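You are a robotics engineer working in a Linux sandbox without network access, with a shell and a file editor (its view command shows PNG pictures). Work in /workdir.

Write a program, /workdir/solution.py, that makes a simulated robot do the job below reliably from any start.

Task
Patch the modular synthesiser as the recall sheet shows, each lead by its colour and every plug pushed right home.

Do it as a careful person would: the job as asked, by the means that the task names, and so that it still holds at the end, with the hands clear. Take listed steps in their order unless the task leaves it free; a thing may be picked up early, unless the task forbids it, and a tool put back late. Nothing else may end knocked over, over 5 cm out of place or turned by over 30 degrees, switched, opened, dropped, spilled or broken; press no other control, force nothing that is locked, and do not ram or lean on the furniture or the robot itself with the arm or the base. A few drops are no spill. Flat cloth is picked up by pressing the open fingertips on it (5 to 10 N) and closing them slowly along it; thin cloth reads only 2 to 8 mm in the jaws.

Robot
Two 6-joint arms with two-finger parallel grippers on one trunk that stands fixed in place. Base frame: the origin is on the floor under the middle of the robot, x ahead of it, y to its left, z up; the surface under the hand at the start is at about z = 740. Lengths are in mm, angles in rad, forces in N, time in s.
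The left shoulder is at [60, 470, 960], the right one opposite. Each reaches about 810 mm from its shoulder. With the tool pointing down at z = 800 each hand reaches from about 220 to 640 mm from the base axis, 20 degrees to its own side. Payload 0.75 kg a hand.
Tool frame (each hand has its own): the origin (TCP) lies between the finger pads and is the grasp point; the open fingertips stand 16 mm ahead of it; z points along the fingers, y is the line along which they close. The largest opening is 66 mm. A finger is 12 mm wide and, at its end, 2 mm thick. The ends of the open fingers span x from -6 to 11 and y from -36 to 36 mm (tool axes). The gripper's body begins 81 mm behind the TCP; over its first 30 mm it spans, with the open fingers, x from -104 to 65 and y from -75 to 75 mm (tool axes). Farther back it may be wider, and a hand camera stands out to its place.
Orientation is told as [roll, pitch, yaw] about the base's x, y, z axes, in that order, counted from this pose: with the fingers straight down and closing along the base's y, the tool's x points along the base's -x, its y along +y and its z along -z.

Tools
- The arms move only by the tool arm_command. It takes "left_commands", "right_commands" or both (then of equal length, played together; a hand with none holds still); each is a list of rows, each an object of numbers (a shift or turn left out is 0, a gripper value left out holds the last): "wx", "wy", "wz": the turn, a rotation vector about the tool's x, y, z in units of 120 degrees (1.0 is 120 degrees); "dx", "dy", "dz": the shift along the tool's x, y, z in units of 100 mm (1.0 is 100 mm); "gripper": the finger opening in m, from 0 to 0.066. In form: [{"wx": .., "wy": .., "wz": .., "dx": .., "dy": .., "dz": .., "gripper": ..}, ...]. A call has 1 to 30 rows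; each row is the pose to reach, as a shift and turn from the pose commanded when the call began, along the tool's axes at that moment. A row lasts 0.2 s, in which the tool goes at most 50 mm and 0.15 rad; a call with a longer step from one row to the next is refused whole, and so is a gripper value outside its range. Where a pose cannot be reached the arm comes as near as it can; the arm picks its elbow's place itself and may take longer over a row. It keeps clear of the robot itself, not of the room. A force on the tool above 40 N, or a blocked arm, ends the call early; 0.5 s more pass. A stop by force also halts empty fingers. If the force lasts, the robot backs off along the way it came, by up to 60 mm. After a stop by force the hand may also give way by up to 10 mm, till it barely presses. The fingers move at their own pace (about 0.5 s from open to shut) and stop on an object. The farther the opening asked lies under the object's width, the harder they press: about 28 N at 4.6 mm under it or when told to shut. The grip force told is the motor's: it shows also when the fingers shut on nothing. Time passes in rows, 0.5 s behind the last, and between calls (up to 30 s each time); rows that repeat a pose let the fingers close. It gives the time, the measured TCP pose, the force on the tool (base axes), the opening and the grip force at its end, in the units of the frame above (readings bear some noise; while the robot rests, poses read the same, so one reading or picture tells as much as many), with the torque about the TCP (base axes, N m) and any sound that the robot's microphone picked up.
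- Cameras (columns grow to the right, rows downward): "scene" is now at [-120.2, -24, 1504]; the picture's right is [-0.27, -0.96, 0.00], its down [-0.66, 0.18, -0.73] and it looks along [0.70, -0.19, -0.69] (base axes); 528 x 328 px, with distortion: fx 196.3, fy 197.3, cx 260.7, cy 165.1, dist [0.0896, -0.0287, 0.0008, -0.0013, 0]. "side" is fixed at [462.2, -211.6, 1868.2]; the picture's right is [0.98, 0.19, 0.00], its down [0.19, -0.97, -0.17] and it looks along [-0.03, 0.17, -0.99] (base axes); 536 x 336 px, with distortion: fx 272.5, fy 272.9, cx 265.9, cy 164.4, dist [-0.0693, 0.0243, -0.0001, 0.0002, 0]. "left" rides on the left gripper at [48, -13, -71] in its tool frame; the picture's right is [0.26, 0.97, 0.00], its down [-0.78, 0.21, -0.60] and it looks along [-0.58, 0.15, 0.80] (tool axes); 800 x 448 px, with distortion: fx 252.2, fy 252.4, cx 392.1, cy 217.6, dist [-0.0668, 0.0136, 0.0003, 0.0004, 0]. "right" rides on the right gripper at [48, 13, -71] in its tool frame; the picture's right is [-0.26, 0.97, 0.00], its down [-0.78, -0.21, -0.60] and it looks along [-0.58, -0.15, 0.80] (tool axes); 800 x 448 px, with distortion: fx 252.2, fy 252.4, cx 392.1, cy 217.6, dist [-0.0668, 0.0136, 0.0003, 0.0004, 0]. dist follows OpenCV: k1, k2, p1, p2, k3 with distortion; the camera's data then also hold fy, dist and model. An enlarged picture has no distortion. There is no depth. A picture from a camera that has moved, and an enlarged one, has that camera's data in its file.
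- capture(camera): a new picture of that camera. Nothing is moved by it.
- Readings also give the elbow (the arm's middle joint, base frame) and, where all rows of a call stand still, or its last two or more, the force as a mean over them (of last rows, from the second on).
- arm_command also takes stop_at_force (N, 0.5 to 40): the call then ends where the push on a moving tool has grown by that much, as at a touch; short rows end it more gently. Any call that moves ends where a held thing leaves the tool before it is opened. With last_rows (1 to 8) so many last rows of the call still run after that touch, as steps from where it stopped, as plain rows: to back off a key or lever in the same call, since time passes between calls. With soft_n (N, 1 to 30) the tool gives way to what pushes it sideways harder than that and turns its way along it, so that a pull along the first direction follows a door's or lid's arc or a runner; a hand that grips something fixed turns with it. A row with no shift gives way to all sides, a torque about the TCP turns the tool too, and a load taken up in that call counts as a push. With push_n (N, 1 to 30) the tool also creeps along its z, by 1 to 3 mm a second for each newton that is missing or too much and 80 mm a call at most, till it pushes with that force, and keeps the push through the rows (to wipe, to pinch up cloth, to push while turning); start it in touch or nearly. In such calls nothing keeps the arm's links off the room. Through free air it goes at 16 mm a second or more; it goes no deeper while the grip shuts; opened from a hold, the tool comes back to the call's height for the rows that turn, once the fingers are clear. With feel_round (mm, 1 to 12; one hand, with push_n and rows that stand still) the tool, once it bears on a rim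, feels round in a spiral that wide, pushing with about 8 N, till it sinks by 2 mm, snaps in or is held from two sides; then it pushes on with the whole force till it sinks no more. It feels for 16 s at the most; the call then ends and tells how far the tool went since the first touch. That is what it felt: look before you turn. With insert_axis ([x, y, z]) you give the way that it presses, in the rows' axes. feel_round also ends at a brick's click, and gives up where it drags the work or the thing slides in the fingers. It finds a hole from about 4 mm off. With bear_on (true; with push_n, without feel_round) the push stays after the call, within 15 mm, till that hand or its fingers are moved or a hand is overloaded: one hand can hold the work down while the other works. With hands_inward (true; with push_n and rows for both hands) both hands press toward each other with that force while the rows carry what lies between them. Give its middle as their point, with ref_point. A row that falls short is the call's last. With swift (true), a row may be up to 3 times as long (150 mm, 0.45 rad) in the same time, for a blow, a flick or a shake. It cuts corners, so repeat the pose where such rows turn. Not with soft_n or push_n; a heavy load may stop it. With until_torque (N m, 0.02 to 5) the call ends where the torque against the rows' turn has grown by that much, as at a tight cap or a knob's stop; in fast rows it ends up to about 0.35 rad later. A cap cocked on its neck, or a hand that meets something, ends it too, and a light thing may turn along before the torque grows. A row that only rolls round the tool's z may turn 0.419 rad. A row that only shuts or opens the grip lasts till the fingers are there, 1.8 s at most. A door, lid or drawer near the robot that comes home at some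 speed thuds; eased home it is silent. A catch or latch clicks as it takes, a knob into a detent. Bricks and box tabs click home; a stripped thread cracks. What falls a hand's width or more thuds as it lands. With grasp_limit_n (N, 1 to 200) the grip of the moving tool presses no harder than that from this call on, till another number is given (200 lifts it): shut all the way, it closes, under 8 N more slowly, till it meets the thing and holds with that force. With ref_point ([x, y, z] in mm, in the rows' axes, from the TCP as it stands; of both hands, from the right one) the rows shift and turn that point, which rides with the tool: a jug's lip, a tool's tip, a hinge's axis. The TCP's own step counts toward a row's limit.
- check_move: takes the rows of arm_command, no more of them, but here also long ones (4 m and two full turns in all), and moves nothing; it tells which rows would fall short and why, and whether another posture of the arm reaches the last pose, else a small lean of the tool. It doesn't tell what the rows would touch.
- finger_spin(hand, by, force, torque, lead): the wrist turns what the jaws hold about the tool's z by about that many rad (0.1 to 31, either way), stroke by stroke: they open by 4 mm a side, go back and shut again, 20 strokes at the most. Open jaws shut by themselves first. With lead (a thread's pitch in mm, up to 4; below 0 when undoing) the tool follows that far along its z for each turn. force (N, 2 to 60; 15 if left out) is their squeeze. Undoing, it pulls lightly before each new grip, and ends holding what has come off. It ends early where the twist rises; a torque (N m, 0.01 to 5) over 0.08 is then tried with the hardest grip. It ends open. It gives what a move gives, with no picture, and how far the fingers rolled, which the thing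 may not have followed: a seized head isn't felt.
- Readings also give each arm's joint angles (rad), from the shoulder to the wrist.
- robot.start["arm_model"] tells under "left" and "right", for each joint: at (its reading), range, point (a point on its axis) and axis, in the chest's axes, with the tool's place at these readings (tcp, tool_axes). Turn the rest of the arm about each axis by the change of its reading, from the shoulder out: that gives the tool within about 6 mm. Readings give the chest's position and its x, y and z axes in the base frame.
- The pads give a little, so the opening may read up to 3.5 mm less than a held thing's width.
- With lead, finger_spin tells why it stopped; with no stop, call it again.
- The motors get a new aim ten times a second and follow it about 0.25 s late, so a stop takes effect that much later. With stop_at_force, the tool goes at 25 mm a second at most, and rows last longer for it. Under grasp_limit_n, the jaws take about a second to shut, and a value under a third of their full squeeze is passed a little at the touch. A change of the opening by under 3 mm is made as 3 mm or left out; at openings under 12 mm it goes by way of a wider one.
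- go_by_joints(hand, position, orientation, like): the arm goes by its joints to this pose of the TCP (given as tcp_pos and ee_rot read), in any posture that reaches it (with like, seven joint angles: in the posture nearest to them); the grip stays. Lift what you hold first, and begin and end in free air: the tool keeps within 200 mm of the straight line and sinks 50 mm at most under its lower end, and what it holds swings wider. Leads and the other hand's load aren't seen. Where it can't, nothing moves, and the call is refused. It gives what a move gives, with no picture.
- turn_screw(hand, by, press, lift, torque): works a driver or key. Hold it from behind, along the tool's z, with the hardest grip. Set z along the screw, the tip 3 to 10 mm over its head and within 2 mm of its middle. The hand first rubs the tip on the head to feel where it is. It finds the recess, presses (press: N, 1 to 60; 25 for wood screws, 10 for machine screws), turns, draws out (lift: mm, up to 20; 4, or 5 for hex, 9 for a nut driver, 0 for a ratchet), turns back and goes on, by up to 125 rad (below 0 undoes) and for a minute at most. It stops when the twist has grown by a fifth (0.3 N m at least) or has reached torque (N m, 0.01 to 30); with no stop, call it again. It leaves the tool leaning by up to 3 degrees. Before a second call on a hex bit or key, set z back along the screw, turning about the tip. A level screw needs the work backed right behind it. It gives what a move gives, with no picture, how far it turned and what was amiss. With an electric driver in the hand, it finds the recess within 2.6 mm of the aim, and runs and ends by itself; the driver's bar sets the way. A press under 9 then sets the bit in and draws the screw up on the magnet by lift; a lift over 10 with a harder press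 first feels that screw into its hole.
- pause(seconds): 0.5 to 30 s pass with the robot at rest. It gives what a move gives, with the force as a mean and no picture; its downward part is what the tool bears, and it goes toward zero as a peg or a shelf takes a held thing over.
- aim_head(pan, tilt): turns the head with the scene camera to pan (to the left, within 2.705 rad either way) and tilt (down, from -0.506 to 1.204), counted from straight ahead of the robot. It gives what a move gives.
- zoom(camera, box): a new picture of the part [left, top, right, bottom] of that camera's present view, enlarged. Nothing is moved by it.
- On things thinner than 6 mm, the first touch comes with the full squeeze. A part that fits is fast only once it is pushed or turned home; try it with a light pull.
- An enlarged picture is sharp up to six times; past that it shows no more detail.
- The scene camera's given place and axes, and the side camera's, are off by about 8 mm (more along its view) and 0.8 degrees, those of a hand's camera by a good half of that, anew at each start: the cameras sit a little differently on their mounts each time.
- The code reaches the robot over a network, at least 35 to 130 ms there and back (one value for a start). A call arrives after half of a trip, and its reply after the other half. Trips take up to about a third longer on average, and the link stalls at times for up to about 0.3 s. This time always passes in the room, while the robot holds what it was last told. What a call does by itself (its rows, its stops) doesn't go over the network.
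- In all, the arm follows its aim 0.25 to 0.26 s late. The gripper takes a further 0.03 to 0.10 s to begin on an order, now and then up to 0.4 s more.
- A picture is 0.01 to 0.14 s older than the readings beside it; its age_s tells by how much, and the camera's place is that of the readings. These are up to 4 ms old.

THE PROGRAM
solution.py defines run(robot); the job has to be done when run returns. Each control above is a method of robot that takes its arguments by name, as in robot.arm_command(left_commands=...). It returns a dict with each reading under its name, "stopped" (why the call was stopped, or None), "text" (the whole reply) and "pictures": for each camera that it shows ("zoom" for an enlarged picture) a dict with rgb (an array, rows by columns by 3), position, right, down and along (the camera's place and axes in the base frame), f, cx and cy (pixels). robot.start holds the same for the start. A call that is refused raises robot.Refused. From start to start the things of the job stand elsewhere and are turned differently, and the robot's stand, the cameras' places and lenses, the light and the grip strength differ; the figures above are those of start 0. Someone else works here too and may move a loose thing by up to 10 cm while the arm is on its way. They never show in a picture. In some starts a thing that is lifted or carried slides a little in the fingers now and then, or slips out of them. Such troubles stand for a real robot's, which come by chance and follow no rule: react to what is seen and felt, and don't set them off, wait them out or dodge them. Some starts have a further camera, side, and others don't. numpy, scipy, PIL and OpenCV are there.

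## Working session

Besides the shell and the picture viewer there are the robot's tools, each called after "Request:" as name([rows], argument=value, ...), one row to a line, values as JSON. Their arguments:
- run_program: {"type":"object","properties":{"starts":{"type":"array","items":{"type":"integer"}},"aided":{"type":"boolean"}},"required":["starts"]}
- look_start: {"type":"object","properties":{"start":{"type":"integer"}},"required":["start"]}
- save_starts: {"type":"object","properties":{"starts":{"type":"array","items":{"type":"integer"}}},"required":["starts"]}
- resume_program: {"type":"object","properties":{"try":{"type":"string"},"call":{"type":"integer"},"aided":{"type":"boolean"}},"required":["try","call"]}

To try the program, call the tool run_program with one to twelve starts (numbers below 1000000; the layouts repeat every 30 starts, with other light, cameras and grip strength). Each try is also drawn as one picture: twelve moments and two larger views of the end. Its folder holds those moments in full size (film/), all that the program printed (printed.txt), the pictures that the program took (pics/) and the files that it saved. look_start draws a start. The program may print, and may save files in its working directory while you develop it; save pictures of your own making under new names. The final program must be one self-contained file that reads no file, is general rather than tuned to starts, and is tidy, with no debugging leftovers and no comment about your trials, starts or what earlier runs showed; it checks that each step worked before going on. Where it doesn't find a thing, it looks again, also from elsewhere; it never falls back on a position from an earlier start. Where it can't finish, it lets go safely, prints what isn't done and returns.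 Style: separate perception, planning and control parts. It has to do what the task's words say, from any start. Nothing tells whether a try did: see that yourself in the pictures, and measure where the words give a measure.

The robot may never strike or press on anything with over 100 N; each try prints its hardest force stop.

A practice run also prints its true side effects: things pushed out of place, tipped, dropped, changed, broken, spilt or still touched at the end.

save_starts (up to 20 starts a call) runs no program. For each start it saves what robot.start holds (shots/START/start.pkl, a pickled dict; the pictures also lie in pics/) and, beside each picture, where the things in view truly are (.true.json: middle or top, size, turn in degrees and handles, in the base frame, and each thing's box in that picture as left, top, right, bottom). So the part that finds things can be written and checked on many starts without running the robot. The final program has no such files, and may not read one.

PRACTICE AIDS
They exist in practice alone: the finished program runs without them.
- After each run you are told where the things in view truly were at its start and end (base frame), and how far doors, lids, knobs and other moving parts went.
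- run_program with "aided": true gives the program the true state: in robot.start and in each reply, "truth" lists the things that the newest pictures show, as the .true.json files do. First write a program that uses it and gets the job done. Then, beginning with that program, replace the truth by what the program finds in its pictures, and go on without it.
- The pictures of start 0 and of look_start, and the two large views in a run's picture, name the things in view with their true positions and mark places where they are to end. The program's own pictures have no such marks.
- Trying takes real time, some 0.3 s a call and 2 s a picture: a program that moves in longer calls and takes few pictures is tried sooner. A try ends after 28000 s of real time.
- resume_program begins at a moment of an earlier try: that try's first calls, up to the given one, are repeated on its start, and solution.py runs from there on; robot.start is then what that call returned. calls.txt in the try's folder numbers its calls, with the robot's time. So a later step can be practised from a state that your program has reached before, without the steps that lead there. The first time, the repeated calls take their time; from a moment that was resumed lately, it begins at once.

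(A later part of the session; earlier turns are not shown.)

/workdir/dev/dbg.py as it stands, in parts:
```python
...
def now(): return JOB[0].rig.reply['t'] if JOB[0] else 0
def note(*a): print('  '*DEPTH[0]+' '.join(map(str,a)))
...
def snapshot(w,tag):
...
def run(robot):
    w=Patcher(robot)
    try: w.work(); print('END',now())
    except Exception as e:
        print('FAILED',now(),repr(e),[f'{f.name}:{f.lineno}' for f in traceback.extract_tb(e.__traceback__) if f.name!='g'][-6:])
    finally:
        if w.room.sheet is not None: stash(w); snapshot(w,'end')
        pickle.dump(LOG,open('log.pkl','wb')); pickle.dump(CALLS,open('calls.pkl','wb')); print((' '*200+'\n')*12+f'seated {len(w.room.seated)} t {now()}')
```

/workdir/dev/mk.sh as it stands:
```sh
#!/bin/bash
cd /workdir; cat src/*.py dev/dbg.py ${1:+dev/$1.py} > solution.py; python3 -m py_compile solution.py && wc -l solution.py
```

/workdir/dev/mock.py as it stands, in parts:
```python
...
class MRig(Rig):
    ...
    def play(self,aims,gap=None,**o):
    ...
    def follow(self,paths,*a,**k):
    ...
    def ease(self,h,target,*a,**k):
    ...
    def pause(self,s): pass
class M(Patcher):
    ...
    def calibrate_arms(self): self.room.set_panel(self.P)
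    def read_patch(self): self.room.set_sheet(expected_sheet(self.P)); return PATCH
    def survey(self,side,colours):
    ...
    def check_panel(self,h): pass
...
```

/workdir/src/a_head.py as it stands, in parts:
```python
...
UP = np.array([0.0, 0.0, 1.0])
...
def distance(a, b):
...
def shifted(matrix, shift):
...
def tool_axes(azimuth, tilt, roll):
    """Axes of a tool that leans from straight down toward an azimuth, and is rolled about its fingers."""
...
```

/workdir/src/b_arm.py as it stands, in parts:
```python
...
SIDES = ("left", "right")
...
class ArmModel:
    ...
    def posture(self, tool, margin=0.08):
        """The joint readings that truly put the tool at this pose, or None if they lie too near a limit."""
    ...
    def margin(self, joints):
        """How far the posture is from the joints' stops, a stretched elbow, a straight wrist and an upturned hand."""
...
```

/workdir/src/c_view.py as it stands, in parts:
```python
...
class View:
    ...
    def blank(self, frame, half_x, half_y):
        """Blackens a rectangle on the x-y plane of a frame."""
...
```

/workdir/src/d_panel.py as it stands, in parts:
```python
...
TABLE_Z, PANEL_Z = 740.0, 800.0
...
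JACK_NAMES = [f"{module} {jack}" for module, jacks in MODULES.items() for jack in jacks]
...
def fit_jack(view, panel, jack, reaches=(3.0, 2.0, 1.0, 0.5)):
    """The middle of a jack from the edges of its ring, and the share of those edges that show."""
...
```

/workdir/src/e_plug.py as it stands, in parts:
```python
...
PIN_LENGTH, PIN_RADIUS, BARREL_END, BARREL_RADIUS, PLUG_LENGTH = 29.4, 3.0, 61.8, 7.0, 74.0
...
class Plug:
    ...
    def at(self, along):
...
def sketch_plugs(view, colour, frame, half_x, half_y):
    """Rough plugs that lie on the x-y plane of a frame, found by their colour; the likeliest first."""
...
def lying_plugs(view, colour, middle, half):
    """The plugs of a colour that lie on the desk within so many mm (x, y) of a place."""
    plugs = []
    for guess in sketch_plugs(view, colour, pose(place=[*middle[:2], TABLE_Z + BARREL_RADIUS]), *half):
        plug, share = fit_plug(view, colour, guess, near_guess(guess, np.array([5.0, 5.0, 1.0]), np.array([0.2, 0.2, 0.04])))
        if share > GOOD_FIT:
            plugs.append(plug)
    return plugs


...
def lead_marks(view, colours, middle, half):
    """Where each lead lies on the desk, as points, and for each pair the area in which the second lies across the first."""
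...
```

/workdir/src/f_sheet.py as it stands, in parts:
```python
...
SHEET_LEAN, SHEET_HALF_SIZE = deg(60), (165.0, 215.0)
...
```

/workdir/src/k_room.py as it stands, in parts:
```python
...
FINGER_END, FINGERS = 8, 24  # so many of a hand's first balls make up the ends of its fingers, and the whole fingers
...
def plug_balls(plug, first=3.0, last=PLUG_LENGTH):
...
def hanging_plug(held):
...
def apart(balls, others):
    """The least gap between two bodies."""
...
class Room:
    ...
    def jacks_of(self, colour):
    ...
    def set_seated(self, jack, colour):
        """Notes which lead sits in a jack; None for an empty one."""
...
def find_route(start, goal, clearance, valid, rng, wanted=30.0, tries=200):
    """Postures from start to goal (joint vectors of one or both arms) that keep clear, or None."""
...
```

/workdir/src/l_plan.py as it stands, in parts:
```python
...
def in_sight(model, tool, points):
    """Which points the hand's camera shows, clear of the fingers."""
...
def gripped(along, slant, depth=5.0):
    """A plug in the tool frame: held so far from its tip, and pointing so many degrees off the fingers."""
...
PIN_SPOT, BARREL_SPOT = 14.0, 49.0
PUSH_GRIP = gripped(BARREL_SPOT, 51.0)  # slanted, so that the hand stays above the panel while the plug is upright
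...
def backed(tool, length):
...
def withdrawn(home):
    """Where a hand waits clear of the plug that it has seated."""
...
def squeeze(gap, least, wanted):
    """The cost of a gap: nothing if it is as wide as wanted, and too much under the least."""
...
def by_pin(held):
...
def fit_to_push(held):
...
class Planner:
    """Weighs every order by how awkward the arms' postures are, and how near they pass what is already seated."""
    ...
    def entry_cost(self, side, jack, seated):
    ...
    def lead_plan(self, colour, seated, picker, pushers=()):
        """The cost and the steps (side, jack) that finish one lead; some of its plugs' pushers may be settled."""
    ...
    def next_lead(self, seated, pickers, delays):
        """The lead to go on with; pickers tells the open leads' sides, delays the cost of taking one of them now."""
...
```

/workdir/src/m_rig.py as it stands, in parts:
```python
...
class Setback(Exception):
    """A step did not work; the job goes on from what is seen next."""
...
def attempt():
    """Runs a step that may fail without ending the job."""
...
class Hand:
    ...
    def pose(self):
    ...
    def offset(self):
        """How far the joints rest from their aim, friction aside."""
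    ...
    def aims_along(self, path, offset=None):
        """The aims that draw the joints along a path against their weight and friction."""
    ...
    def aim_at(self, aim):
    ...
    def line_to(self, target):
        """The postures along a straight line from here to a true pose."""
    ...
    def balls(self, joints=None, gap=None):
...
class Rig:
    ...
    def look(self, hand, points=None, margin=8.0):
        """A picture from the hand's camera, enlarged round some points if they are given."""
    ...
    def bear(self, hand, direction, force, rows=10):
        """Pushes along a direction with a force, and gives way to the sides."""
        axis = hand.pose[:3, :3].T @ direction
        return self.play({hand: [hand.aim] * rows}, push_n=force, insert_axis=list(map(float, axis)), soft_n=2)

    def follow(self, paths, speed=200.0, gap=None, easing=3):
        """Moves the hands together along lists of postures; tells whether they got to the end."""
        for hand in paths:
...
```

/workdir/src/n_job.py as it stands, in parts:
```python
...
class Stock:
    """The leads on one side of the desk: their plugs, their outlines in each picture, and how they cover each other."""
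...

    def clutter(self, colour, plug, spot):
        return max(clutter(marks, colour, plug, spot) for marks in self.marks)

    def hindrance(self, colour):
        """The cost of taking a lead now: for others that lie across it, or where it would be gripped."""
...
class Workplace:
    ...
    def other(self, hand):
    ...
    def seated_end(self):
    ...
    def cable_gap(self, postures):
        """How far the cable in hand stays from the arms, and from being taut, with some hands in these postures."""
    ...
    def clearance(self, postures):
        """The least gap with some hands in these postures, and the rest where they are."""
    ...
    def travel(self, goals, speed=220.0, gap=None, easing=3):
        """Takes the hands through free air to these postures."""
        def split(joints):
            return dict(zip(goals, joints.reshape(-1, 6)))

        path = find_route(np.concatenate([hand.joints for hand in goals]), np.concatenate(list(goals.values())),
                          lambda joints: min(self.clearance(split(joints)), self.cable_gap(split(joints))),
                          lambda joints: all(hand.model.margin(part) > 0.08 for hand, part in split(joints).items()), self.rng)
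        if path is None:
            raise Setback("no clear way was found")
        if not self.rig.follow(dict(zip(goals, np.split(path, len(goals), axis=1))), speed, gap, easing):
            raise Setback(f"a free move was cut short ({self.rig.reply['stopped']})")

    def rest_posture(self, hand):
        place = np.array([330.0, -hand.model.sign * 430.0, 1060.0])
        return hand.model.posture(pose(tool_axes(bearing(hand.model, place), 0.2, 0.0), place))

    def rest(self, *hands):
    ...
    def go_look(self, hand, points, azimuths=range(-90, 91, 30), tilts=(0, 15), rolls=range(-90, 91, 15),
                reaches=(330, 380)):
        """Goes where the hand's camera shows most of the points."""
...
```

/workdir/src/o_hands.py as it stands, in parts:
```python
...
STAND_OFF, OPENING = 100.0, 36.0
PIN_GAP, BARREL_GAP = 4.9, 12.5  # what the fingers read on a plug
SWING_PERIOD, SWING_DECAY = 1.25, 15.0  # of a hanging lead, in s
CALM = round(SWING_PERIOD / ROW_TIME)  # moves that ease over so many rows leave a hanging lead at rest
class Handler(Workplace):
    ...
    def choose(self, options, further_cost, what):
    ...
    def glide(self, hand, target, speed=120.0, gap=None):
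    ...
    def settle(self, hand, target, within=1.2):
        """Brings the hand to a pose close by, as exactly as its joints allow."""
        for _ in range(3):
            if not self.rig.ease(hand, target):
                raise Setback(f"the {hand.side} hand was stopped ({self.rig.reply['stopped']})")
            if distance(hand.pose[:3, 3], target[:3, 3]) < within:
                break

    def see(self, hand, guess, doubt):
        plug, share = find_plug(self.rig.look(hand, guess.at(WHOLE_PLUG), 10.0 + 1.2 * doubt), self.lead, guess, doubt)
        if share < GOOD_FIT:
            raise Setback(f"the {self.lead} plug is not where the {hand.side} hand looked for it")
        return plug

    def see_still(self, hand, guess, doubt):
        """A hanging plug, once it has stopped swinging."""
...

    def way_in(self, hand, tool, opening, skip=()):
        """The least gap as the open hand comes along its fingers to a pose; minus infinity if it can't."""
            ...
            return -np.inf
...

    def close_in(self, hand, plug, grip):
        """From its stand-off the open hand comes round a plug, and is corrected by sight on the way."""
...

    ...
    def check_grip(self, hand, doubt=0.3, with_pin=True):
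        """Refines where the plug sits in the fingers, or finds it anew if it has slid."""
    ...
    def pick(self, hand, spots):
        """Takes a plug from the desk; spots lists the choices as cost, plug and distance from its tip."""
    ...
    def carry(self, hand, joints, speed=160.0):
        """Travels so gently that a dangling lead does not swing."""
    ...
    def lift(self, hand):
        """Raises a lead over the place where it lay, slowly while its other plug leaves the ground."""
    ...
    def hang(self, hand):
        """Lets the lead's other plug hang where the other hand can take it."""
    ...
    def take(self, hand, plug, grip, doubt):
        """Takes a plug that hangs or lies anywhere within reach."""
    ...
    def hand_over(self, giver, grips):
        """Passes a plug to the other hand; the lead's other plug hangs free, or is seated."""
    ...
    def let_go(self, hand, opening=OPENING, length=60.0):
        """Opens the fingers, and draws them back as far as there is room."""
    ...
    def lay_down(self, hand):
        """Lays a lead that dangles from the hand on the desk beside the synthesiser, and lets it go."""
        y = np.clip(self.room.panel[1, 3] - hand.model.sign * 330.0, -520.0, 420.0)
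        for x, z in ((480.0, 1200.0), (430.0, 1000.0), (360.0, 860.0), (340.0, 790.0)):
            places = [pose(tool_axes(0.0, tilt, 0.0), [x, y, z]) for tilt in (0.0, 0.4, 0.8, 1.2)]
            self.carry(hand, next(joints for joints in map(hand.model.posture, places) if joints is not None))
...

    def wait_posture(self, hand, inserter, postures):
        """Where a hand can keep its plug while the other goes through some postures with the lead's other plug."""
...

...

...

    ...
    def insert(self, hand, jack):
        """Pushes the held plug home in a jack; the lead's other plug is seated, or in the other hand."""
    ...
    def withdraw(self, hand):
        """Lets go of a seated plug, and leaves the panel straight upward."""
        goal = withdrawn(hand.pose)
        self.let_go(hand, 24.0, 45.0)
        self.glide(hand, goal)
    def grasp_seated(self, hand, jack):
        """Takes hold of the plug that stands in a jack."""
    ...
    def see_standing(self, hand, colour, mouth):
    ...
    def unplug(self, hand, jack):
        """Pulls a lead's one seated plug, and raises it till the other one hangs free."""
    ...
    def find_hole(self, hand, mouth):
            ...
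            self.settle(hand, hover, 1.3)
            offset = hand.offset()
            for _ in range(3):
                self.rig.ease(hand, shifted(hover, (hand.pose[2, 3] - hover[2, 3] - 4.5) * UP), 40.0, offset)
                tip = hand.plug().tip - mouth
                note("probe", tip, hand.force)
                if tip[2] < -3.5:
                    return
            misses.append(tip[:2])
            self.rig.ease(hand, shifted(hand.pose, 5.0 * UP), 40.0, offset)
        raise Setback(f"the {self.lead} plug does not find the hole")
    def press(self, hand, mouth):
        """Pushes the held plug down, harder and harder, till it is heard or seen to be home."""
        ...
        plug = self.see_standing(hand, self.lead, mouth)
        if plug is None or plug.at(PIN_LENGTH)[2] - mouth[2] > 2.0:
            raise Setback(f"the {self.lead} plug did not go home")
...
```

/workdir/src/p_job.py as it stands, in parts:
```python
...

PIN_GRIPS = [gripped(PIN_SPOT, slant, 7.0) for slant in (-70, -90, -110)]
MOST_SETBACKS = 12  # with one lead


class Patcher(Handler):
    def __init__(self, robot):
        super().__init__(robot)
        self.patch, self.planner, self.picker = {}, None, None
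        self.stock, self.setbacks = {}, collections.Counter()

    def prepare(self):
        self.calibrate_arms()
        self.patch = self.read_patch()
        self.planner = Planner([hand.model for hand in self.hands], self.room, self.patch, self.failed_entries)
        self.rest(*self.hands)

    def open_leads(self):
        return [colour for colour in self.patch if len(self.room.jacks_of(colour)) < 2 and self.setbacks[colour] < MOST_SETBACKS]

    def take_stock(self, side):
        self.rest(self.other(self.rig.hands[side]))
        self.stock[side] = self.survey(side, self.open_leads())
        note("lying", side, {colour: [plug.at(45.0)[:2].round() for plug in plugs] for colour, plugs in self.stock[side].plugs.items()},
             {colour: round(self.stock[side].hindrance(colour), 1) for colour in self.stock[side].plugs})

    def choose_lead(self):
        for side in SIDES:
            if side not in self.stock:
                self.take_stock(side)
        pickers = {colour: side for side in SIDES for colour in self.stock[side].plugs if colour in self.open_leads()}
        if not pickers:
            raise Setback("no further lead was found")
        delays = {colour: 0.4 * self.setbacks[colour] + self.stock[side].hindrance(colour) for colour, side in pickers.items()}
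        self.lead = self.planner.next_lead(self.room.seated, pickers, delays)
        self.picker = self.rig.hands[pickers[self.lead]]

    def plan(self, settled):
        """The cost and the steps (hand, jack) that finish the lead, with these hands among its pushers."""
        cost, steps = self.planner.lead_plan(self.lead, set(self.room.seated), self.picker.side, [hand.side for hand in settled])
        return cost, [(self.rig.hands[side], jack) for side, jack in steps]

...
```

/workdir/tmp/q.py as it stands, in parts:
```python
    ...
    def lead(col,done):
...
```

```bash
cd /workdir && for f in runs/028*/printed.txt; do echo $f; grep -E "probe|push 8|setback" $f | sed -E 's/ +probe \[([^]]*)\] \[([^]]*)\]/p \1 F \2/' | awk '{ if($1=="p") printf "(%s %s %s|%s) ",$2,$3,$4,$8; else if($1=="push") printf "-> %s\n",$3; else print $0}' | cut -c1-420; done
```

```text
runs/028_start31/printed.txt
(1.2 -1.3 1.3|0.5) (0.4 -0.9 -1.|3.7) (0.3 -1. -1.|5.3) (0.4 0.6 2.3|0.8) (-0.6 1.5 0.8|0.3) (0.1 0.7 -0.5|0.7) (-1.3 -1.7 1.5|0.3) (-1.6 -0.1 -1.7|1.) (-1.2 -0.3 -2.9|1.2) (3.5 -2.4 0.6|1.8) (4. -3. 0.5|5.8) (3.1 -1.5 0.5|1.5) (-3.1 0.6 0.4|1.7) (-2.1 -0.1 -1.5|0.6) (-1.9 0.3 -1.8|2.9) (3.4 -1.2 0.4|5.1) (3.5 -1.4 0.5|5.3) (3.5 -1.4 0.5|4.1) (0.6 -0.1 1.2|0.6) (0.5 -2. 1.|1.4) (1.7 -2.3 1.5|1.8) (1.8 -1.3 0.2|2.9) (
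(1. -2.2 -0.3|1.6) (0.9 -2.1 -0.6|4.8) (1. -1.8 -0.9|5.2) (1.3 0.8 1.7|1.2) (1.3 1.7 -0.1|1.1) (0.8 -0. -1.3|2.2) (1.4 2.1 0.3|4.9) (-0.3 0.4 -1.5|2.6) (-0.7 -0.2 -2.1|2.1) (0.9 0.7 1.8|0.9) (-0.2 0.9 -1.1|3.3) (-0.3 -0.3 -2.6|2.) (-1. 2. -0.2|1.9) (-0.9 1.8 -0.4|2.8) (-0.2 1.1 -1.1|2.6) (-1.2 2. 0.4|0.1) (-2.3 2. 0.3|-0.1) (-1. 2.1 -0.1|2.2) (0.9 -5.4 0.2|1.7) (1.5 -6.8 0.3|4.5) (1.6 -6.4 0.2|1.9) (0.3 -3.5 -0.|1.3)
(0.3 -0.7 -0.8|0.2) (0.8 -0.7 -3.5|0.) -> 18.8
(-1. -2.6 -0.5|1.4) (0.1 -1. -4.3|0.8) -> 15.2
(-0.7 0.5 -0.8|1.) (1.1 0.7 -1.5|3.6) (1.4 1. -1.5|4.5) (-1.2 1.1 0.4|1.2) (0.4 -0.3 -2.2|0.8) (0.2 -0.7 -6.|0.7) -> 11.1
(1.1 -0.3 -1.6|0.4) (0.6 -1. -6.|0.8) -> 17.6
setback: the white plug was not seen to hang still
setback: the white plug was not seen to hang still
setback: the white plug was not seen to hang still
setback: the white plug was not seen to hang still
setback: the white plug was not seen to hang still
setback: the white plug was not seen to hang still
setback: the white plug was not seen to hang still
setback: the white plug was not seen to hang still
setback: the white plug was not seen to hang still
setback: the white plug was not seen to hang still
setback: the white plug was not seen to hang still
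setback: the white plug was not seen to hang still
runs/028_start32/printed.txt
(-0.1 -0.4 -3.|1.7) (-0.1 -0.1 -7.3|0.5) -> 16.6
setback: the right hand was stopped (None)
setback: the right hand was stopped (None)
(1.4 1.2 -1.1|3.3) (-0.1 0.3 -6.2|1.5) -> 11.8
setback: the white plug was not seen to hang still
setback: no posture was found to take the white plug
setback: the white plug was not seen to hang still
setback: the white plug was not seen to hang still
setback: the white plug was not seen to hang still
(0.3 -0.4 -0.9|3.5) (0.5 -1.3 -0.7|7.2) (0.3 -2.8 -1.2|7.8) (-1.5 0.7 -0.4|1.5) (-0.7 -0.3 -5.1|2.1) -> 18.9
(-0.5 -3.8 1.3|2.3) (-0.2 -4. 1.1|5.3) (-0.3 -3.3 1.1|5.1) (-1.3 -1.3 1.6|1.7) (-0.5 -1. 1.3|0.5) (-0.1 -0.1 0.3|1.2) (3.5 -2.7 1.2|3.3) (3.5 -2.7 1.1|5.1) (3.6 -2.8 1.|6.3) (1.7 -0.8 1.2|3.5) (1. -0.7 0.2|2.4) (1.2 -0.8 0.1|3.5) (-1.1 0.5 -1.2|1.7) (-0.8 0.7 -4.4|1.5) -> 13.0
(-0.9 -0.3 -1.6|2.1) (0.9 0.2 -2.1|3.9) (0.5 0.8 -4.9|0.3) -> 13.2
setback: the left hand was stopped (None)
setback: the left hand was stopped (None)
setback: a free move was cut short (None)
(0.4 0.8 -2.5|2.2) (0.1 0.7 -5.6|1.) -> 11.9
setback: the right hand got a poor grip on the red plug
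setback: the right hand does not hold the red plug
(1.6 -1.1 0.9|0.9) (0.6 -0.4 -0.4|1.3) (-0.9 0.5 -4.4|0.2) -> 13.4
(0.2 0.6 -4.3|0.8) -> 17.7
setback: the left hand got a poor grip on the purple plug
(-0.6 0.7 -1.7|2.) (-0.2 0.6 -9.1|2.4) -> 17.9
setback: a free move was cut short (None)
(-0.1 -1.1 -2.2|0.7) (0.5 -0.1 -5.3|2.9) -> 19.3
(-0.6 -0.1 -1.|2.7) (0.3 -1.5 -2.2|2.) (-0.6 -1.6 -3.|2.1) (-0.8 0.1 -1.1|4.5) (-0.2 -1.1 -2.4|4.) (-0.3 -0.9 -4.7|3.9) -> 19.0
(-2.2 0.7 -0.2|1.5) (-0.5 -0.2 -7.7|1.2) -> 14.8
runs/028_start33/printed.txt
(0.7 0.2 -3.5|0.7) -> 11.9
(-0.3 1. -0.4|0.8) (0.2 0.6 -2.6|2.) (0.7 0.4 -5.2|0.3) -> 11.1
(-0.2 -0.2 -0.8|0.3) (-0.7 0.1 -4.1|0.4) -> 18.9
(-0.4 -0.2 -1.3|1.1) (-0.2 0.1 -4.1|2.) -> 18.2
runs/028_start35/printed.txt
(-0.6 -2.9 0.8|0.1) (-0.3 -0.9 -0.4|0.1) (1.1 -1. -0.6|0.1) (-1. -1.5 -0.4|1.4) (-0.5 -2.3 -0.1|6.) (-0.6 -2.2 -0.1|5.2) (-1.7 -0.9 -0.|0.7) (-1.1 -0.4 -0.4|1.5) (-0.3 -0.4 -1.3|1.2) (-0.8 -0. -0.7|3.3) (0.1 -0.3 -1.7|3.9) (0.5 -0.3 -2.2|2.4) (-0.2 1.4 0.2|1.) (-0.1 0.6 -1.8|1.6) (0.6 0.1 -2.8|1.5) (-1.2 0.4 -1.1|0.4) (-1. -0.8 -1.|0.8) (0.1 0.7 -2.8|2.3) (-0.8 -2.6 2.1|1.2) (-1.8 -0.2 -0.6|2.6) (0.3 -0. -2.4|1.7) (-
(0.7 -0.7 1.3|0.5) (1. -1.2 -0.6|1.) (0.8 0.1 -4.6|1.2) -> 15.9
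(-0.9 0.3 -0.1|0.6) (0.9 0.5 -4.6|0.8) -> 17.3
(0.6 2.7 -0.4|1.7) (0.8 0.8 -2.4|1.4) (1.1 1.1 -2.5|4.3) (-1.4 0.6 0.2|1.7) (0.1 0.1 -1.9|1.7) (0.8 0.4 -4.2|1.8) -> 11.8
(0.9 2.1 -0.5|1.2) (1.4 2.1 -0.9|2.3) (0.7 0.6 -2.3|1.1) (-0.6 2. -0.1|1.) (0.2 1.6 -1.3|3.6) (0.6 -0.2 -3.1|2.) (-1.6 0.4 -0.6|2.1) (0.6 -0.2 -4.4|1.7) -> 11.3
setback: the white plug was not seen to hang still
setback: the white plug was not seen to hang still
(0.2 -0.9 -0.6|0.6) (0.6 0.2 -4.7|1.6) -> 12.2
setback: the left hand was stopped (None)
setback: the left hand was stopped (None)
setback: a free move was cut short (None)
setback: a free move was cut short (None)
setback: the left hand was stopped (None)
(1.1 1. -0.9|1.7) (1.3 1. -0.9|6.9) (1.3 1. -0.9|7.) (0.5 0.8 -1.4|2.2) (-0.5 0.6 -5.2|1.3) -> 12.6
(-0.9 0.1 -2.4|1.9) (-0.3 0.4 -7.8|2.1) -> 15.0
(-0.1 -0.2 -1.5|0.4) (0.6 0.2 -5.|1.4) -> 11.1
(-0.1 -0.7 -1.7|0.5) (0.6 -0.4 -6.4|1.8) -> 10.9
(-0.4 -0.2 -0.9|0.9) (0.2 0.2 -7.9|0.5) -> 11.2
(0.7 -1.4 -0.5|1.1) (1.4 -1.3 0.1|1.2) (0.2 -1.3 -0.7|0.7) (0. 0. -0.8|0.8) (1.1 -1.9 -1.7|5.3) (1.3 -0.3 -3.6|2.) -> 11.9
(0.7 -0.7 -1.7|0.5) (0.7 -0.1 -5.4|1.1) -> 11.7
```

```bash
cd /workdir && cat dev/ed.py && cat dev/mock.py | head -150 && sed -n 40,175p src/d_panel.py | grep -n "^def \|^class "
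```

```text
def sub(f,a,b,n=1):
    f='/workdir/'+f; s=open(f).read(); assert s.count(a)>=1,(f,a); open(f,'w').write(s.replace(a,b,n))
def cut(f,a,b,new):
    f='/workdir/'+f; s=open(f).read(); i=s.index(a); j=s.index(b,i) if b else len(s); open(f,'w').write(s[:i]+new+s[j:])
import sys,traceback; exec(open('/workdir/dev/load.py').read())
VERB=len(sys.argv)>3
note=(lambda *a:print('   ',*a)) if VERB else (lambda *a:None)
snapshot=lambda *a:None
PATCH=dict(yellow=[0,2],white=[1,6],blue=[3,13],green=[4,10],red=[7,9],purple=[11,12])
class Rb:
    start=start(0); Refused=KeyError
class MRig(Rig):
    t=0; n=0
    def play(self,aims,gap=None,**o):
        for h,path in aims.items():
            for a in path: h.aim_at(a)
            h.joints=h.goal if getattr(h,'goal',None) is not None else h.joints; h.read=h.model.read_pose(h.joints)
            if gap is not None: h.gap=gap
        self.t+=0.5+0.2*len(path); self.n+=1
        return True
    def follow(self,paths,*a,**k):
        for h,p in paths.items(): h.goal=p[-1]
        return super().follow(paths,*a,**k)
    def ease(self,h,target,*a,**k):
        h.goal=h.line_to(target)[-1]; return super().ease(h,target,*a,**k)
    def pause(self,s): pass
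class M(Patcher):
    def __init__(self,seed):
        super().__init__(Rb); self.rig=MRig(Rb); self.hands=list(self.rig.hands.values()); self.r=r=np.random.default_rng(seed); self.trace=[]
        for h in self.hands: h.model.set_errors(r.normal(size=18)*ArmModel.ERROR_SPREAD*0.7)
        self.P=pose(turn_z(deg(r.uniform(-10,10))),[r.uniform(280,495),r.uniform(-135,85),800])
        self.desk={}
        for k,c in enumerate(('blue','yellow','red','green','white','purple')):
            y=self.P[1,3]+(1 if k<3 else -1)*(240+90*(k%3)); y=np.clip(y,-570,420); a=heading(deg(180+r.uniform(-25,25))); x=r.uniform(400,620)
            self.desk[c]=[Plug(np.array([x,y+d,747.]),a) for d in (-22,22)]
    def calibrate_arms(self): self.room.set_panel(self.P)
    def read_patch(self): self.room.set_sheet(expected_sheet(self.P)); return PATCH
    def survey(self,side,colours):
        h=self.rig.hands[side]
        for x in (400.,590.): self.go_look(h,np.array([(x+dx,-h.model.sign*y,TABLE_Z) for dx in (-110,0,110) for y in (80,330,580)]),reaches=(380,430))
        return Stock({c:self.desk[c] for c in colours if (c in('blue','yellow','red'))==(side=='left')},[{}])
    def see(self,h,g,d): return g
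    def see_still(self,h,g,d):
        a=unit(UP+self.r.normal(size=3)*0.15); return Plug(g.at(45.)-45*a+self.r.normal(size=3)*12,a)
    def check_grip(self,h,*a,**k):
        h.gap=4.9 if by_pin(h.held) else 12.5
    def check_panel(self,h): pass
    def see_jack(self,h,j): return self.room.jack(j)
    def see_standing(self,h,c,m): return Plug(m-PIN_LENGTH*UP,UP)
    def find_hole(self,h,m): self.settle(h,realigned(h.pose,h.held,Plug(m-PIN_LENGTH*UP,UP)))
    def press(self,h,m): self.trace.append(h.side[0].upper())
    def draw_out(self,h): self.glide(h,shifted(h.pose,(PANEL_Z+OVER_JACK-h.plug().tip[2])*UP))
    def choose_lead(self): super().choose_lead(); self.trace.append(' '+self.lead[0]+':')
    def hand_over(self,*a): super().hand_over(*a); self.trace.append('h')
    def take(self,*a): super().take(*a); self.trace.append('t')
    def recover(self): self.trace.append('!'); super().recover()
if __name__=='__main__':
  for seed in range(int(sys.argv[1]),int(sys.argv[2])):
    m=M(seed); t=time.time()
    try: m.work()
    except Exception: traceback.print_exc(limit=-4)
    print(seed,m.P[:2,3].round(),''.join(m.trace),len(m.room.seated),f'{m.rig.t:.0f}s cpu {time.time()-t:.0f}',flush=True)
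15:def name_rings(points):
31:def fit_camera(view, points, pixels, camera):
39:class PanelSighting:
51:def grey_tint(sightings):
57:def sight_panel(view):
79:def calibrate(arms, sightings):
104:def fit_jack(view, panel, jack, reaches=(3.0, 2.0, 1.0, 0.5)):
```

```bash
cd /workdir && cat > tmp/e.py <<'E'
import sys; sys.path.insert(0,'/workdir')
from dev.ed import *
sub('src/m_rig.py','''        axis = hand.pose[:3, :3].T @ direction
        return self.play({hand: [hand.aim] * rows}, push_n=force, insert_axis=list(map(float, axis)), soft_n=2)
''','''        axis = hand.pose[:3, :3].T @ direction
        went_on = self.play({hand: [hand.aim] * rows}, push_n=force, insert_axis=list(map(float, axis)), soft_n=2)
        hand.aim_at(hand.aims_along(hand.line_to(shifted(hand.pose, 2.0 * direction)))[-1])
        return went_on
''')
cut('src/n_job.py','''        path = find_route(np.concatenate([hand.joints for hand in goals])''','''    def rest_posture''','''        for _ in range(3):
            path = find_route(np.concatenate([hand.joints for hand in goals]), np.concatenate(list(goals.values())),
                              lambda joints: min(self.clearance(split(joints)), self.cable_gap(split(joints))),
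                              lambda joints: all(hand.model.margin(part) > 0.08 for hand, part in split(joints).items()),
                              self.rng)
            if path is not None:
                if self.rig.follow(dict(zip(goals, np.split(path, len(goals), axis=1))), speed, gap, easing):
                    return
                if self.rig.reply["stopped"]:
                    raise Setback(f"a free move was cut short ({self.rig.reply['stopped']})")
        raise Setback("no clear way was found")

''')
cut('src/n_job.py','''    def survey(self''','''    def check_panel''','''    def survey(self, side, colours, thorough):
        """What lies on one side of the desk, of the leads of these colours; if thorough, on and round the synthesiser too."""
        hand, stock = self.rig.hands[side], Stock()
        middle, half = np.array([480.0, -hand.model.sign * 300.0]), (290.0, 380.0)
        patches = [(x, middle[1] * 1.1, 250.0) for x in (400.0, 590.0)]
        if thorough:
            x, y = self.room.panel[:2, 3]
            patches += [(x + dx, y - hand.model.sign * dy, 130.0) for dx, dy in ((110, 100), (-90, 100), (-90, 260), (0, 0))]
        for x, y, width in patches:
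            points = np.array([(x + dx, y + dy, TABLE_Z) for dx in (-110, 0, 110) for dy in (-width, 0, width)])
            with attempt():
                self.go_look(hand, points, reaches=(380, 430))
                view = self.rig.look(hand, points)
                view.blank(self.room.sheet, *SHEET_HALF_SIZE)
                levels = [([*middle, TABLE_Z], half)] + thorough * [(self.room.panel[:3, 3], (130.0, 200.0))]
                for colour, level in itertools.product(colours, levels):
                    for plug in lying_plugs(view, colour, *level):
                        if -8.0 < self.room.clearance(plug_balls(plug), ("stand", "plugs")) < 4.0:
                            stock.add(colour, plug)
                view.blank(self.room.panel, 110.0, 180.0)
                marks, covers = lead_marks(view, stock.plugs, middle, half)
                stock.marks.append(marks)
                stock.covers |= covers
        return stock

''')
sub('src/n_job.py','''    def clutter(self, colour, plug, spot):''','''    def add(self, colour, plug):
        if all(distance(plug.at(45.0), other.at(45.0)) > 12.0 for other in self.plugs.get(colour, ())):
            self.plugs.setdefault(colour, []).append(plug)

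    def clutter(self, colour, plug, spot):''')
sub('src/e_plug.py','''    """The plugs of a colour that lie on the desk within so many mm (x, y) of a place."""
    plugs = []
    for guess in sketch_plugs(view, colour, pose(place=[*middle[:2], TABLE_Z + BARREL_RADIUS]), *half):''','''    """The plugs of a colour that lie on a level top, within so many mm (x, y) of a place on it."""
    plugs = []
    for guess in sketch_plugs(view, colour, pose(place=middle + BARREL_RADIUS * UP), *half):''')
cut('src/o_hands.py','''    def way_in(self''','''    def close_in''','''    def way_in(self, hand, tool, opening):
        """The least gap as the open hand comes along its fingers to a pose; minus infinity if it can't."""
        postures = [hand.model.posture(backed(tool, length), 0.1) for length in (STAND_OFF, STAND_OFF / 2, 0.0)]
        if any(joints is None for joints in postures) or np.abs(np.diff(postures, axis=0)).max() > 0.9:
            return -np.inf
        bodies = [hand.balls(joints, opening) for joints in postures]
        return min(min(self.room.clearance(balls[2 * FINGER_END:]), apart(balls, self.room.plugs)) for balls in bodies)

''')
sub('src/o_hands.py','''        """Lays a lead that dangles from the hand on the desk beside the synthesiser, and lets it go."""''','''        """Lowers a lead that dangles from the hand onto the desk beside the synthesiser."""''')
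cut('src/o_hands.py','''            places = [pose(tool_axes(0.0, tilt, 0.0), [x, y, z])''','''    def wait_posture''','''            postures = [hand.model.posture(pose(tool_axes(0.0, tilt, 0.0), [x, y, z])) for tilt in (0.0, 0.4, 0.8, 1.2)]
            options = [(number, joints) for number, joints in enumerate(postures) if joints is not None]
            self.carry(hand, *self.choose(options, lambda joints: squeeze(self.clearance({hand: joints}), 5.0, 10.0),
                                          "lay the lead down"))

''')
sub('src/o_hands.py','''        """Lets go of a seated plug, and leaves the panel straight upward."""
        goal = withdrawn(hand.pose)
''','''        """Eases off a seated plug, lets go of it, and leaves the panel straight upward."""
        if hand.held is not None:
            self.rig.bear(hand, -UP, 1, 12)
        goal = withdrawn(hand.pose)
''')
sub('src/o_hands.py','''            offset = hand.offset()
            for _ in range(3):
                self.rig.ease(hand, shifted(hover, (hand.pose[2, 3] - hover[2, 3] - 4.5) * UP), 40.0, offset)
                tip = hand.plug().tip - mouth
                note("probe", tip, hand.force)
                if tip[2] < -3.5:
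                    return
            misses.append(tip[:2])
''','''            offset, tips = hand.offset(), []
            while len(tips) < 3 or tips[-1][2] < tips[-2][2] - 0.3:
                self.rig.ease(hand, shifted(hover, (hand.pose[2, 3] - hover[2, 3] - 4.5) * UP), 40.0, offset)
                tips.append(hand.plug().tip - mouth)
                note("probe", tips[-1], hand.force)
                if tips[-1][2] < -3.5:
                    return
            misses.append(tips[-1][:2])
''')
sub('src/o_hands.py','''plug.at(PIN_LENGTH)[2] - mouth[2] > 2.0:''','''plug.at(PIN_LENGTH)[2] - mouth[2] > PROUD:''')
sub('src/o_hands.py','''SWING_PERIOD, SWING_DECAY =''','''PROUD = 4.0  # a plug whose barrel stands higher above its jack is not home
SWING_PERIOD, SWING_DECAY =''')
sub('src/o_hands.py','''    def find_hole(self''','''    def reseat(self, hand, jack):
        """Pushes home a plug that stands proud in its jack."""
        self.grasp_seated(hand, jack)
        try:
            self.press(hand, self.room.jack(jack))
        finally:
            self.withdraw(hand)

    def find_hole(self''')
cut('src/p_job.py','PIN_GRIPS =',None,'''PIN_GRIPS = [gripped(PIN_SPOT, slant, 7.0) for slant in (-70, -90, -110)]
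MOST_STEPS = 40  # with one lead; it takes about five if all goes well
MOST_ROUNDS = 5  # of patching and inspecting


class Patcher(Handler):
    """The whole job: read the sheet, patch lead by lead, and inspect the result."""

    def __init__(self, robot):
        super().__init__(robot)
        self.patch, self.planner, self.picker = {}, None, None
        self.stock, self.steps, self.lifted, self.proud = {}, collections.Counter(), set(), set()

    def replan(self):
        self.planner = Planner([hand.model for hand in self.hands], self.room, self.patch, self.failed_entries)

    def prepare(self):
        self.calibrate_arms()
        self.patch = self.read_patch()
        self.replan()

    def open_leads(self):
        return [colour for colour in self.patch if len(self.room.jacks_of(colour)) < 2 and self.steps[colour] < MOST_STEPS]

    def take_stock(self, side, thorough):
        self.rest(self.other(self.rig.hands[side]))
        self.stock[side] = self.survey(side, self.open_leads(), thorough)
        note("lying", side, {colour: [plug.at(45.0).round().astype(int).tolist() for plug in plugs] for colour, plugs in self.stock[side].plugs.items()},
             {colour: round(float(self.stock[side].hindrance(colour)), 1) for colour in self.stock[side].plugs})

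    def choose_lead(self):
        """Settles which lead comes next, and which hand picks it up; tells whether there is one."""
        if begun := [colour for colour in self.open_leads() if self.room.jacks_of(colour)]:
            self.lead = begun[0]
            return True
        pickers = {}
        for thorough in (False, True):
            if len(pickers) < len(self.open_leads()):
                for side in SIDES:
                    if thorough or side not in self.stock:
                        self.take_stock(side, thorough)
                pickers = {colour: SIDES[number] for number in self.rng.permutation(2)
                           for colour in self.stock[SIDES[number]].plugs if colour in self.open_leads()}
        if pickers:
            delays = {colour: 0.3 * self.steps[colour] - 4.0 * (colour in self.lifted) + self.stock[side].hindrance(colour)
                      for colour, side in pickers.items()}
            self.lead = self.planner.next_lead(self.room.seated, pickers, delays)
            self.picker = self.rig.hands[pickers[self.lead]]
        return bool(pickers)

    def plan(self, settled):
        """The cost and the steps (hand, jack) that finish the lead, with these hands among its pushers."""
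        cost, steps = self.planner.lead_plan(self.lead, set(self.room.seated), self.picker.side, [hand.side for hand in settled])
        return cost, [(self.rig.hands[side], jack) for side, jack in steps]

    def hand_for(self, jack):
        """The hand that gets best at the plug in a jack."""
        return min(self.hands, key=lambda hand: self.planner.entry_cost(hand.side, jack, set(self.room.seated) - {jack}))

    def pick_lead(self):
        """Picks the lead up by a pin if the other hand is to push that plug, else by a barrel."""
        stock = self.stock.pop(self.picker.side)
        costs = {PIN_SPOT: self.plan([self.other(self.picker)])[0], BARREL_SPOT: self.plan([self.picker])[0] + 0.3}
        self.rest(self.other(self.picker))
        self.pick(self.picker, [(cost - min(costs.values()) + 3.0 * stock.clutter(self.lead, plug, spot), plug, spot)
                                for plug in stock.plugs[self.lead] for spot, cost in costs.items()])
        self.lifted.add(self.lead)
        self.lift(self.picker)

    def advance(self):
        """The next step with the lead, from how it is held and seated now."""
        holders, seated = self.holders(), self.room.jacks_of(self.lead)
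        steps = self.plan([self.other(hand) if by_pin(hand.held) else hand for hand in holders])[1]
        pushers = {hand for hand, _ in steps}
        ready = [(hand, jack) for hand, jack in steps if hand in holders and fit_to_push(hand.held)]
        note("plan", self.lead, [(hand.side, jack) for hand, jack in steps])
        if not holders and not seated:
            self.pick_lead()
        elif not holders:
            self.unplug(self.hand_for(seated[0]), seated[0])
        elif ready and (seated or len(holders) == 2):
            self.insert(*ready[0])
        elif len(holders) == 2:
            self.let_go(min(holders, key=lambda hand: by_pin(hand.held)))
        else:
            holder, taker = holders[0], self.other(holders[0])
            if not seated and taker in pushers and (fit_to_push if holder in pushers else by_pin)(holder.held):
                self.rest(taker)
                self.hang(holder)
                self.check_grip(holder)
                self.take(taker, hanging_plug(holder.plug()), PUSH_GRIP, 45.0)
            else:
                self.hand_over(holder, [PUSH_GRIP] if by_pin(holder.held) else PIN_GRIPS)

    def release(self, hand):
        """Frees a hand; a lead that nothing else holds is laid down first."""
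        if hand.gap > 2.0 and self.holders() == [hand] and not self.seated_end():
            with attempt():
                self.rest(self.other(hand))
                self.lay_down(hand)
        with attempt():
            self.let_go(hand)

    def clear_away(self, hand):
        """Takes an empty hand back to its rest, by way of a straight move back or up if need be."""
        for move in (lambda: None, lambda: self.let_go(hand, max(hand.gap, 24.0)),
                     lambda: self.glide(hand, shifted(hand.pose, 60.0 * UP))):
            with attempt():
                move()
                self.rest(hand)
                return

    def recover(self):
        """After a setback: sees what the hands still hold, and takes the empty ones out of the way."""
        for hand in self.holders():
            try:
                self.check_grip(hand)
            except Setback as setback:
                print("setback:", setback)
                self.release(hand)
        for hand in self.hands:
            if hand.held is None and distance(hand.joints, self.rest_posture(hand)) > 0.1:
                with attempt():
                    self.let_go(hand, max(hand.gap, 24.0))
                self.clear_away(hand)
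        self.replan()

    def free_hands(self):
        for hand in self.holders():
            self.release(hand)
        with attempt():
            self.rest(*self.hands)
        for hand in self.hands:
            self.clear_away(hand)

    def patch_lead(self):
        """Works on the chosen lead till it is patched, or back on the desk."""
        setbacks = 0
        while self.lead in self.open_leads():
            self.steps[self.lead] += 1
            try:
                self.advance()
            except Setback as setback:
                print("setback:", setback)
                snapshot(self, "setback")
                setbacks += 1
                self.recover()
                if not self.seated_end() and (setbacks > 5 or not self.holders()):
                    self.stock.clear()
                    break
        self.free_hands()
        snapshot(self, self.lead)

    def inspect(self):
        """Looks at the plugs from several sides; notes which stand proud, and which jacks are empty after all."""
        heights, empty = {jack: [] for jack in self.room.seated}, collections.Counter()
        for azimuth, hand in itertools.product((20.0, 60.0, -10.0), self.hands):
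            doubtful = [jack for jack in heights if min(heights[jack], default=np.inf) > PROUD]
            if not doubtful:
                break
            with attempt():
                self.rest(self.other(hand))
                self.go_look(hand, np.array([self.room.jack(jack) + 20.0 * UP for jack in doubtful]),
                             hand.model.sign * (azimuth + np.array([-8, 0, 8])), (25, 35, 45), range(-45, 46, 15), (230, 280, 330))
                self.check_panel(hand)
                for jack in doubtful:
                    mouth = self.room.jack(jack)
                    if in_sight(hand.model, hand.pose, mouth + 20.0 * UP):
                        if plug := self.see_standing(hand, self.room.seated[jack], mouth):
                            heights[jack].append(plug.at(PIN_LENGTH)[2] - mouth[2])
                        else:
                            empty[jack] += fit_jack(self.rig.look(hand, mouth[None], 30.0), self.room.panel, jack)[1] > 0.5
        note("inspected", {jack: np.round(found, 1).tolist() for jack, found in heights.items()}, dict(empty))
        self.proud = {jack for jack in heights if min(heights[jack], default=0.0) > PROUD}
        for jack in heights:
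            if empty[jack] and not heights[jack]:
                self.room.set_seated(jack, None)

    def undone(self):
        """What is still to do, in words."""
        if not self.patch:
            return ["the patch is not known, so no lead is plugged in"]
        return [f"the {colour} plug is not home in {JACK_NAMES[jack]}" for colour, jacks in self.patch.items()
                for jack in jacks if jack not in self.room.seated or jack in self.proud]

    def work(self):
        for _ in range(MOST_ROUNDS):
            with attempt():
                if not self.patch:
                    self.prepare()
                while self.choose_lead():
                    self.patch_lead()
                for jack in self.proud:
                    self.lead = self.room.seated[jack]
                    self.reseat(self.hand_for(jack), jack)
                self.inspect()
                if not self.proud and not self.open_leads():
                    return
            self.stock.clear()
            self.free_hands()


def run(robot):
    patcher = Patcher(robot)
    try:
        patcher.work()
    finally:
        patcher.free_hands()
        print("\\n".join(f"not done: {item}" for item in patcher.undone()) or "The synthesiser is patched.")
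''')
sub('dev/dbg.py',"try: w.work(); print('END',now())","try: w.work(); w.free_hands(); print('END',now(),w.undone())")
sub('dev/mock.py','def survey(self,side,colours):','def survey(self,side,colours,thorough):')
sub('dev/mock.py',"def choose_lead(self): super().choose_lead(); self.trace.append(' '+self.lead[0]+':')","def patch_lead(self): self.trace.append(' '+self.lead[0]+':'); super().patch_lead()")
sub('dev/mock.py',"    def pause(self,s): pass","    def pause(self,s): pass\n    def bear(self,*a): return True")
E
python3 tmp/e.py && dev/mk.sh && (python3 dev/mock.py 0 3 & python3 dev/mock.py 3 6; wait) 2>&1 | cut -c1-200 | tail -30
```

```text
2240 solution.py
0 [471.  70.]  y:htLhL g:tLhL w:tLhL r:tRhR p:htLR b:htLR 12 591s cpu 27
3 [435. -87.]  g:htLR y:tRhR w:htLR r:tRhR b:tRhR p:htRhR 12 592s cpu 33
4 [425. -30.]  y:htLR g:tLhL w:htLR r:tRhR b:tRhR p:htLR 12 568s cpu 24
1 [ 379. -121.]  g:htLR y:tRhR w:htLR r:tRhR b:tRhR p:htRhR 12 615s cpu 51
5 [ 348. -102.]  g:htLR y:tRhR w:htLR r:tRhR b:tRhR p:htLR 12 582s cpu 26
2 [408.  55.]  y:htLR g:tLhL w:tLhL r:tRhR b:htLR p:htLR 12 572s cpu 30
```

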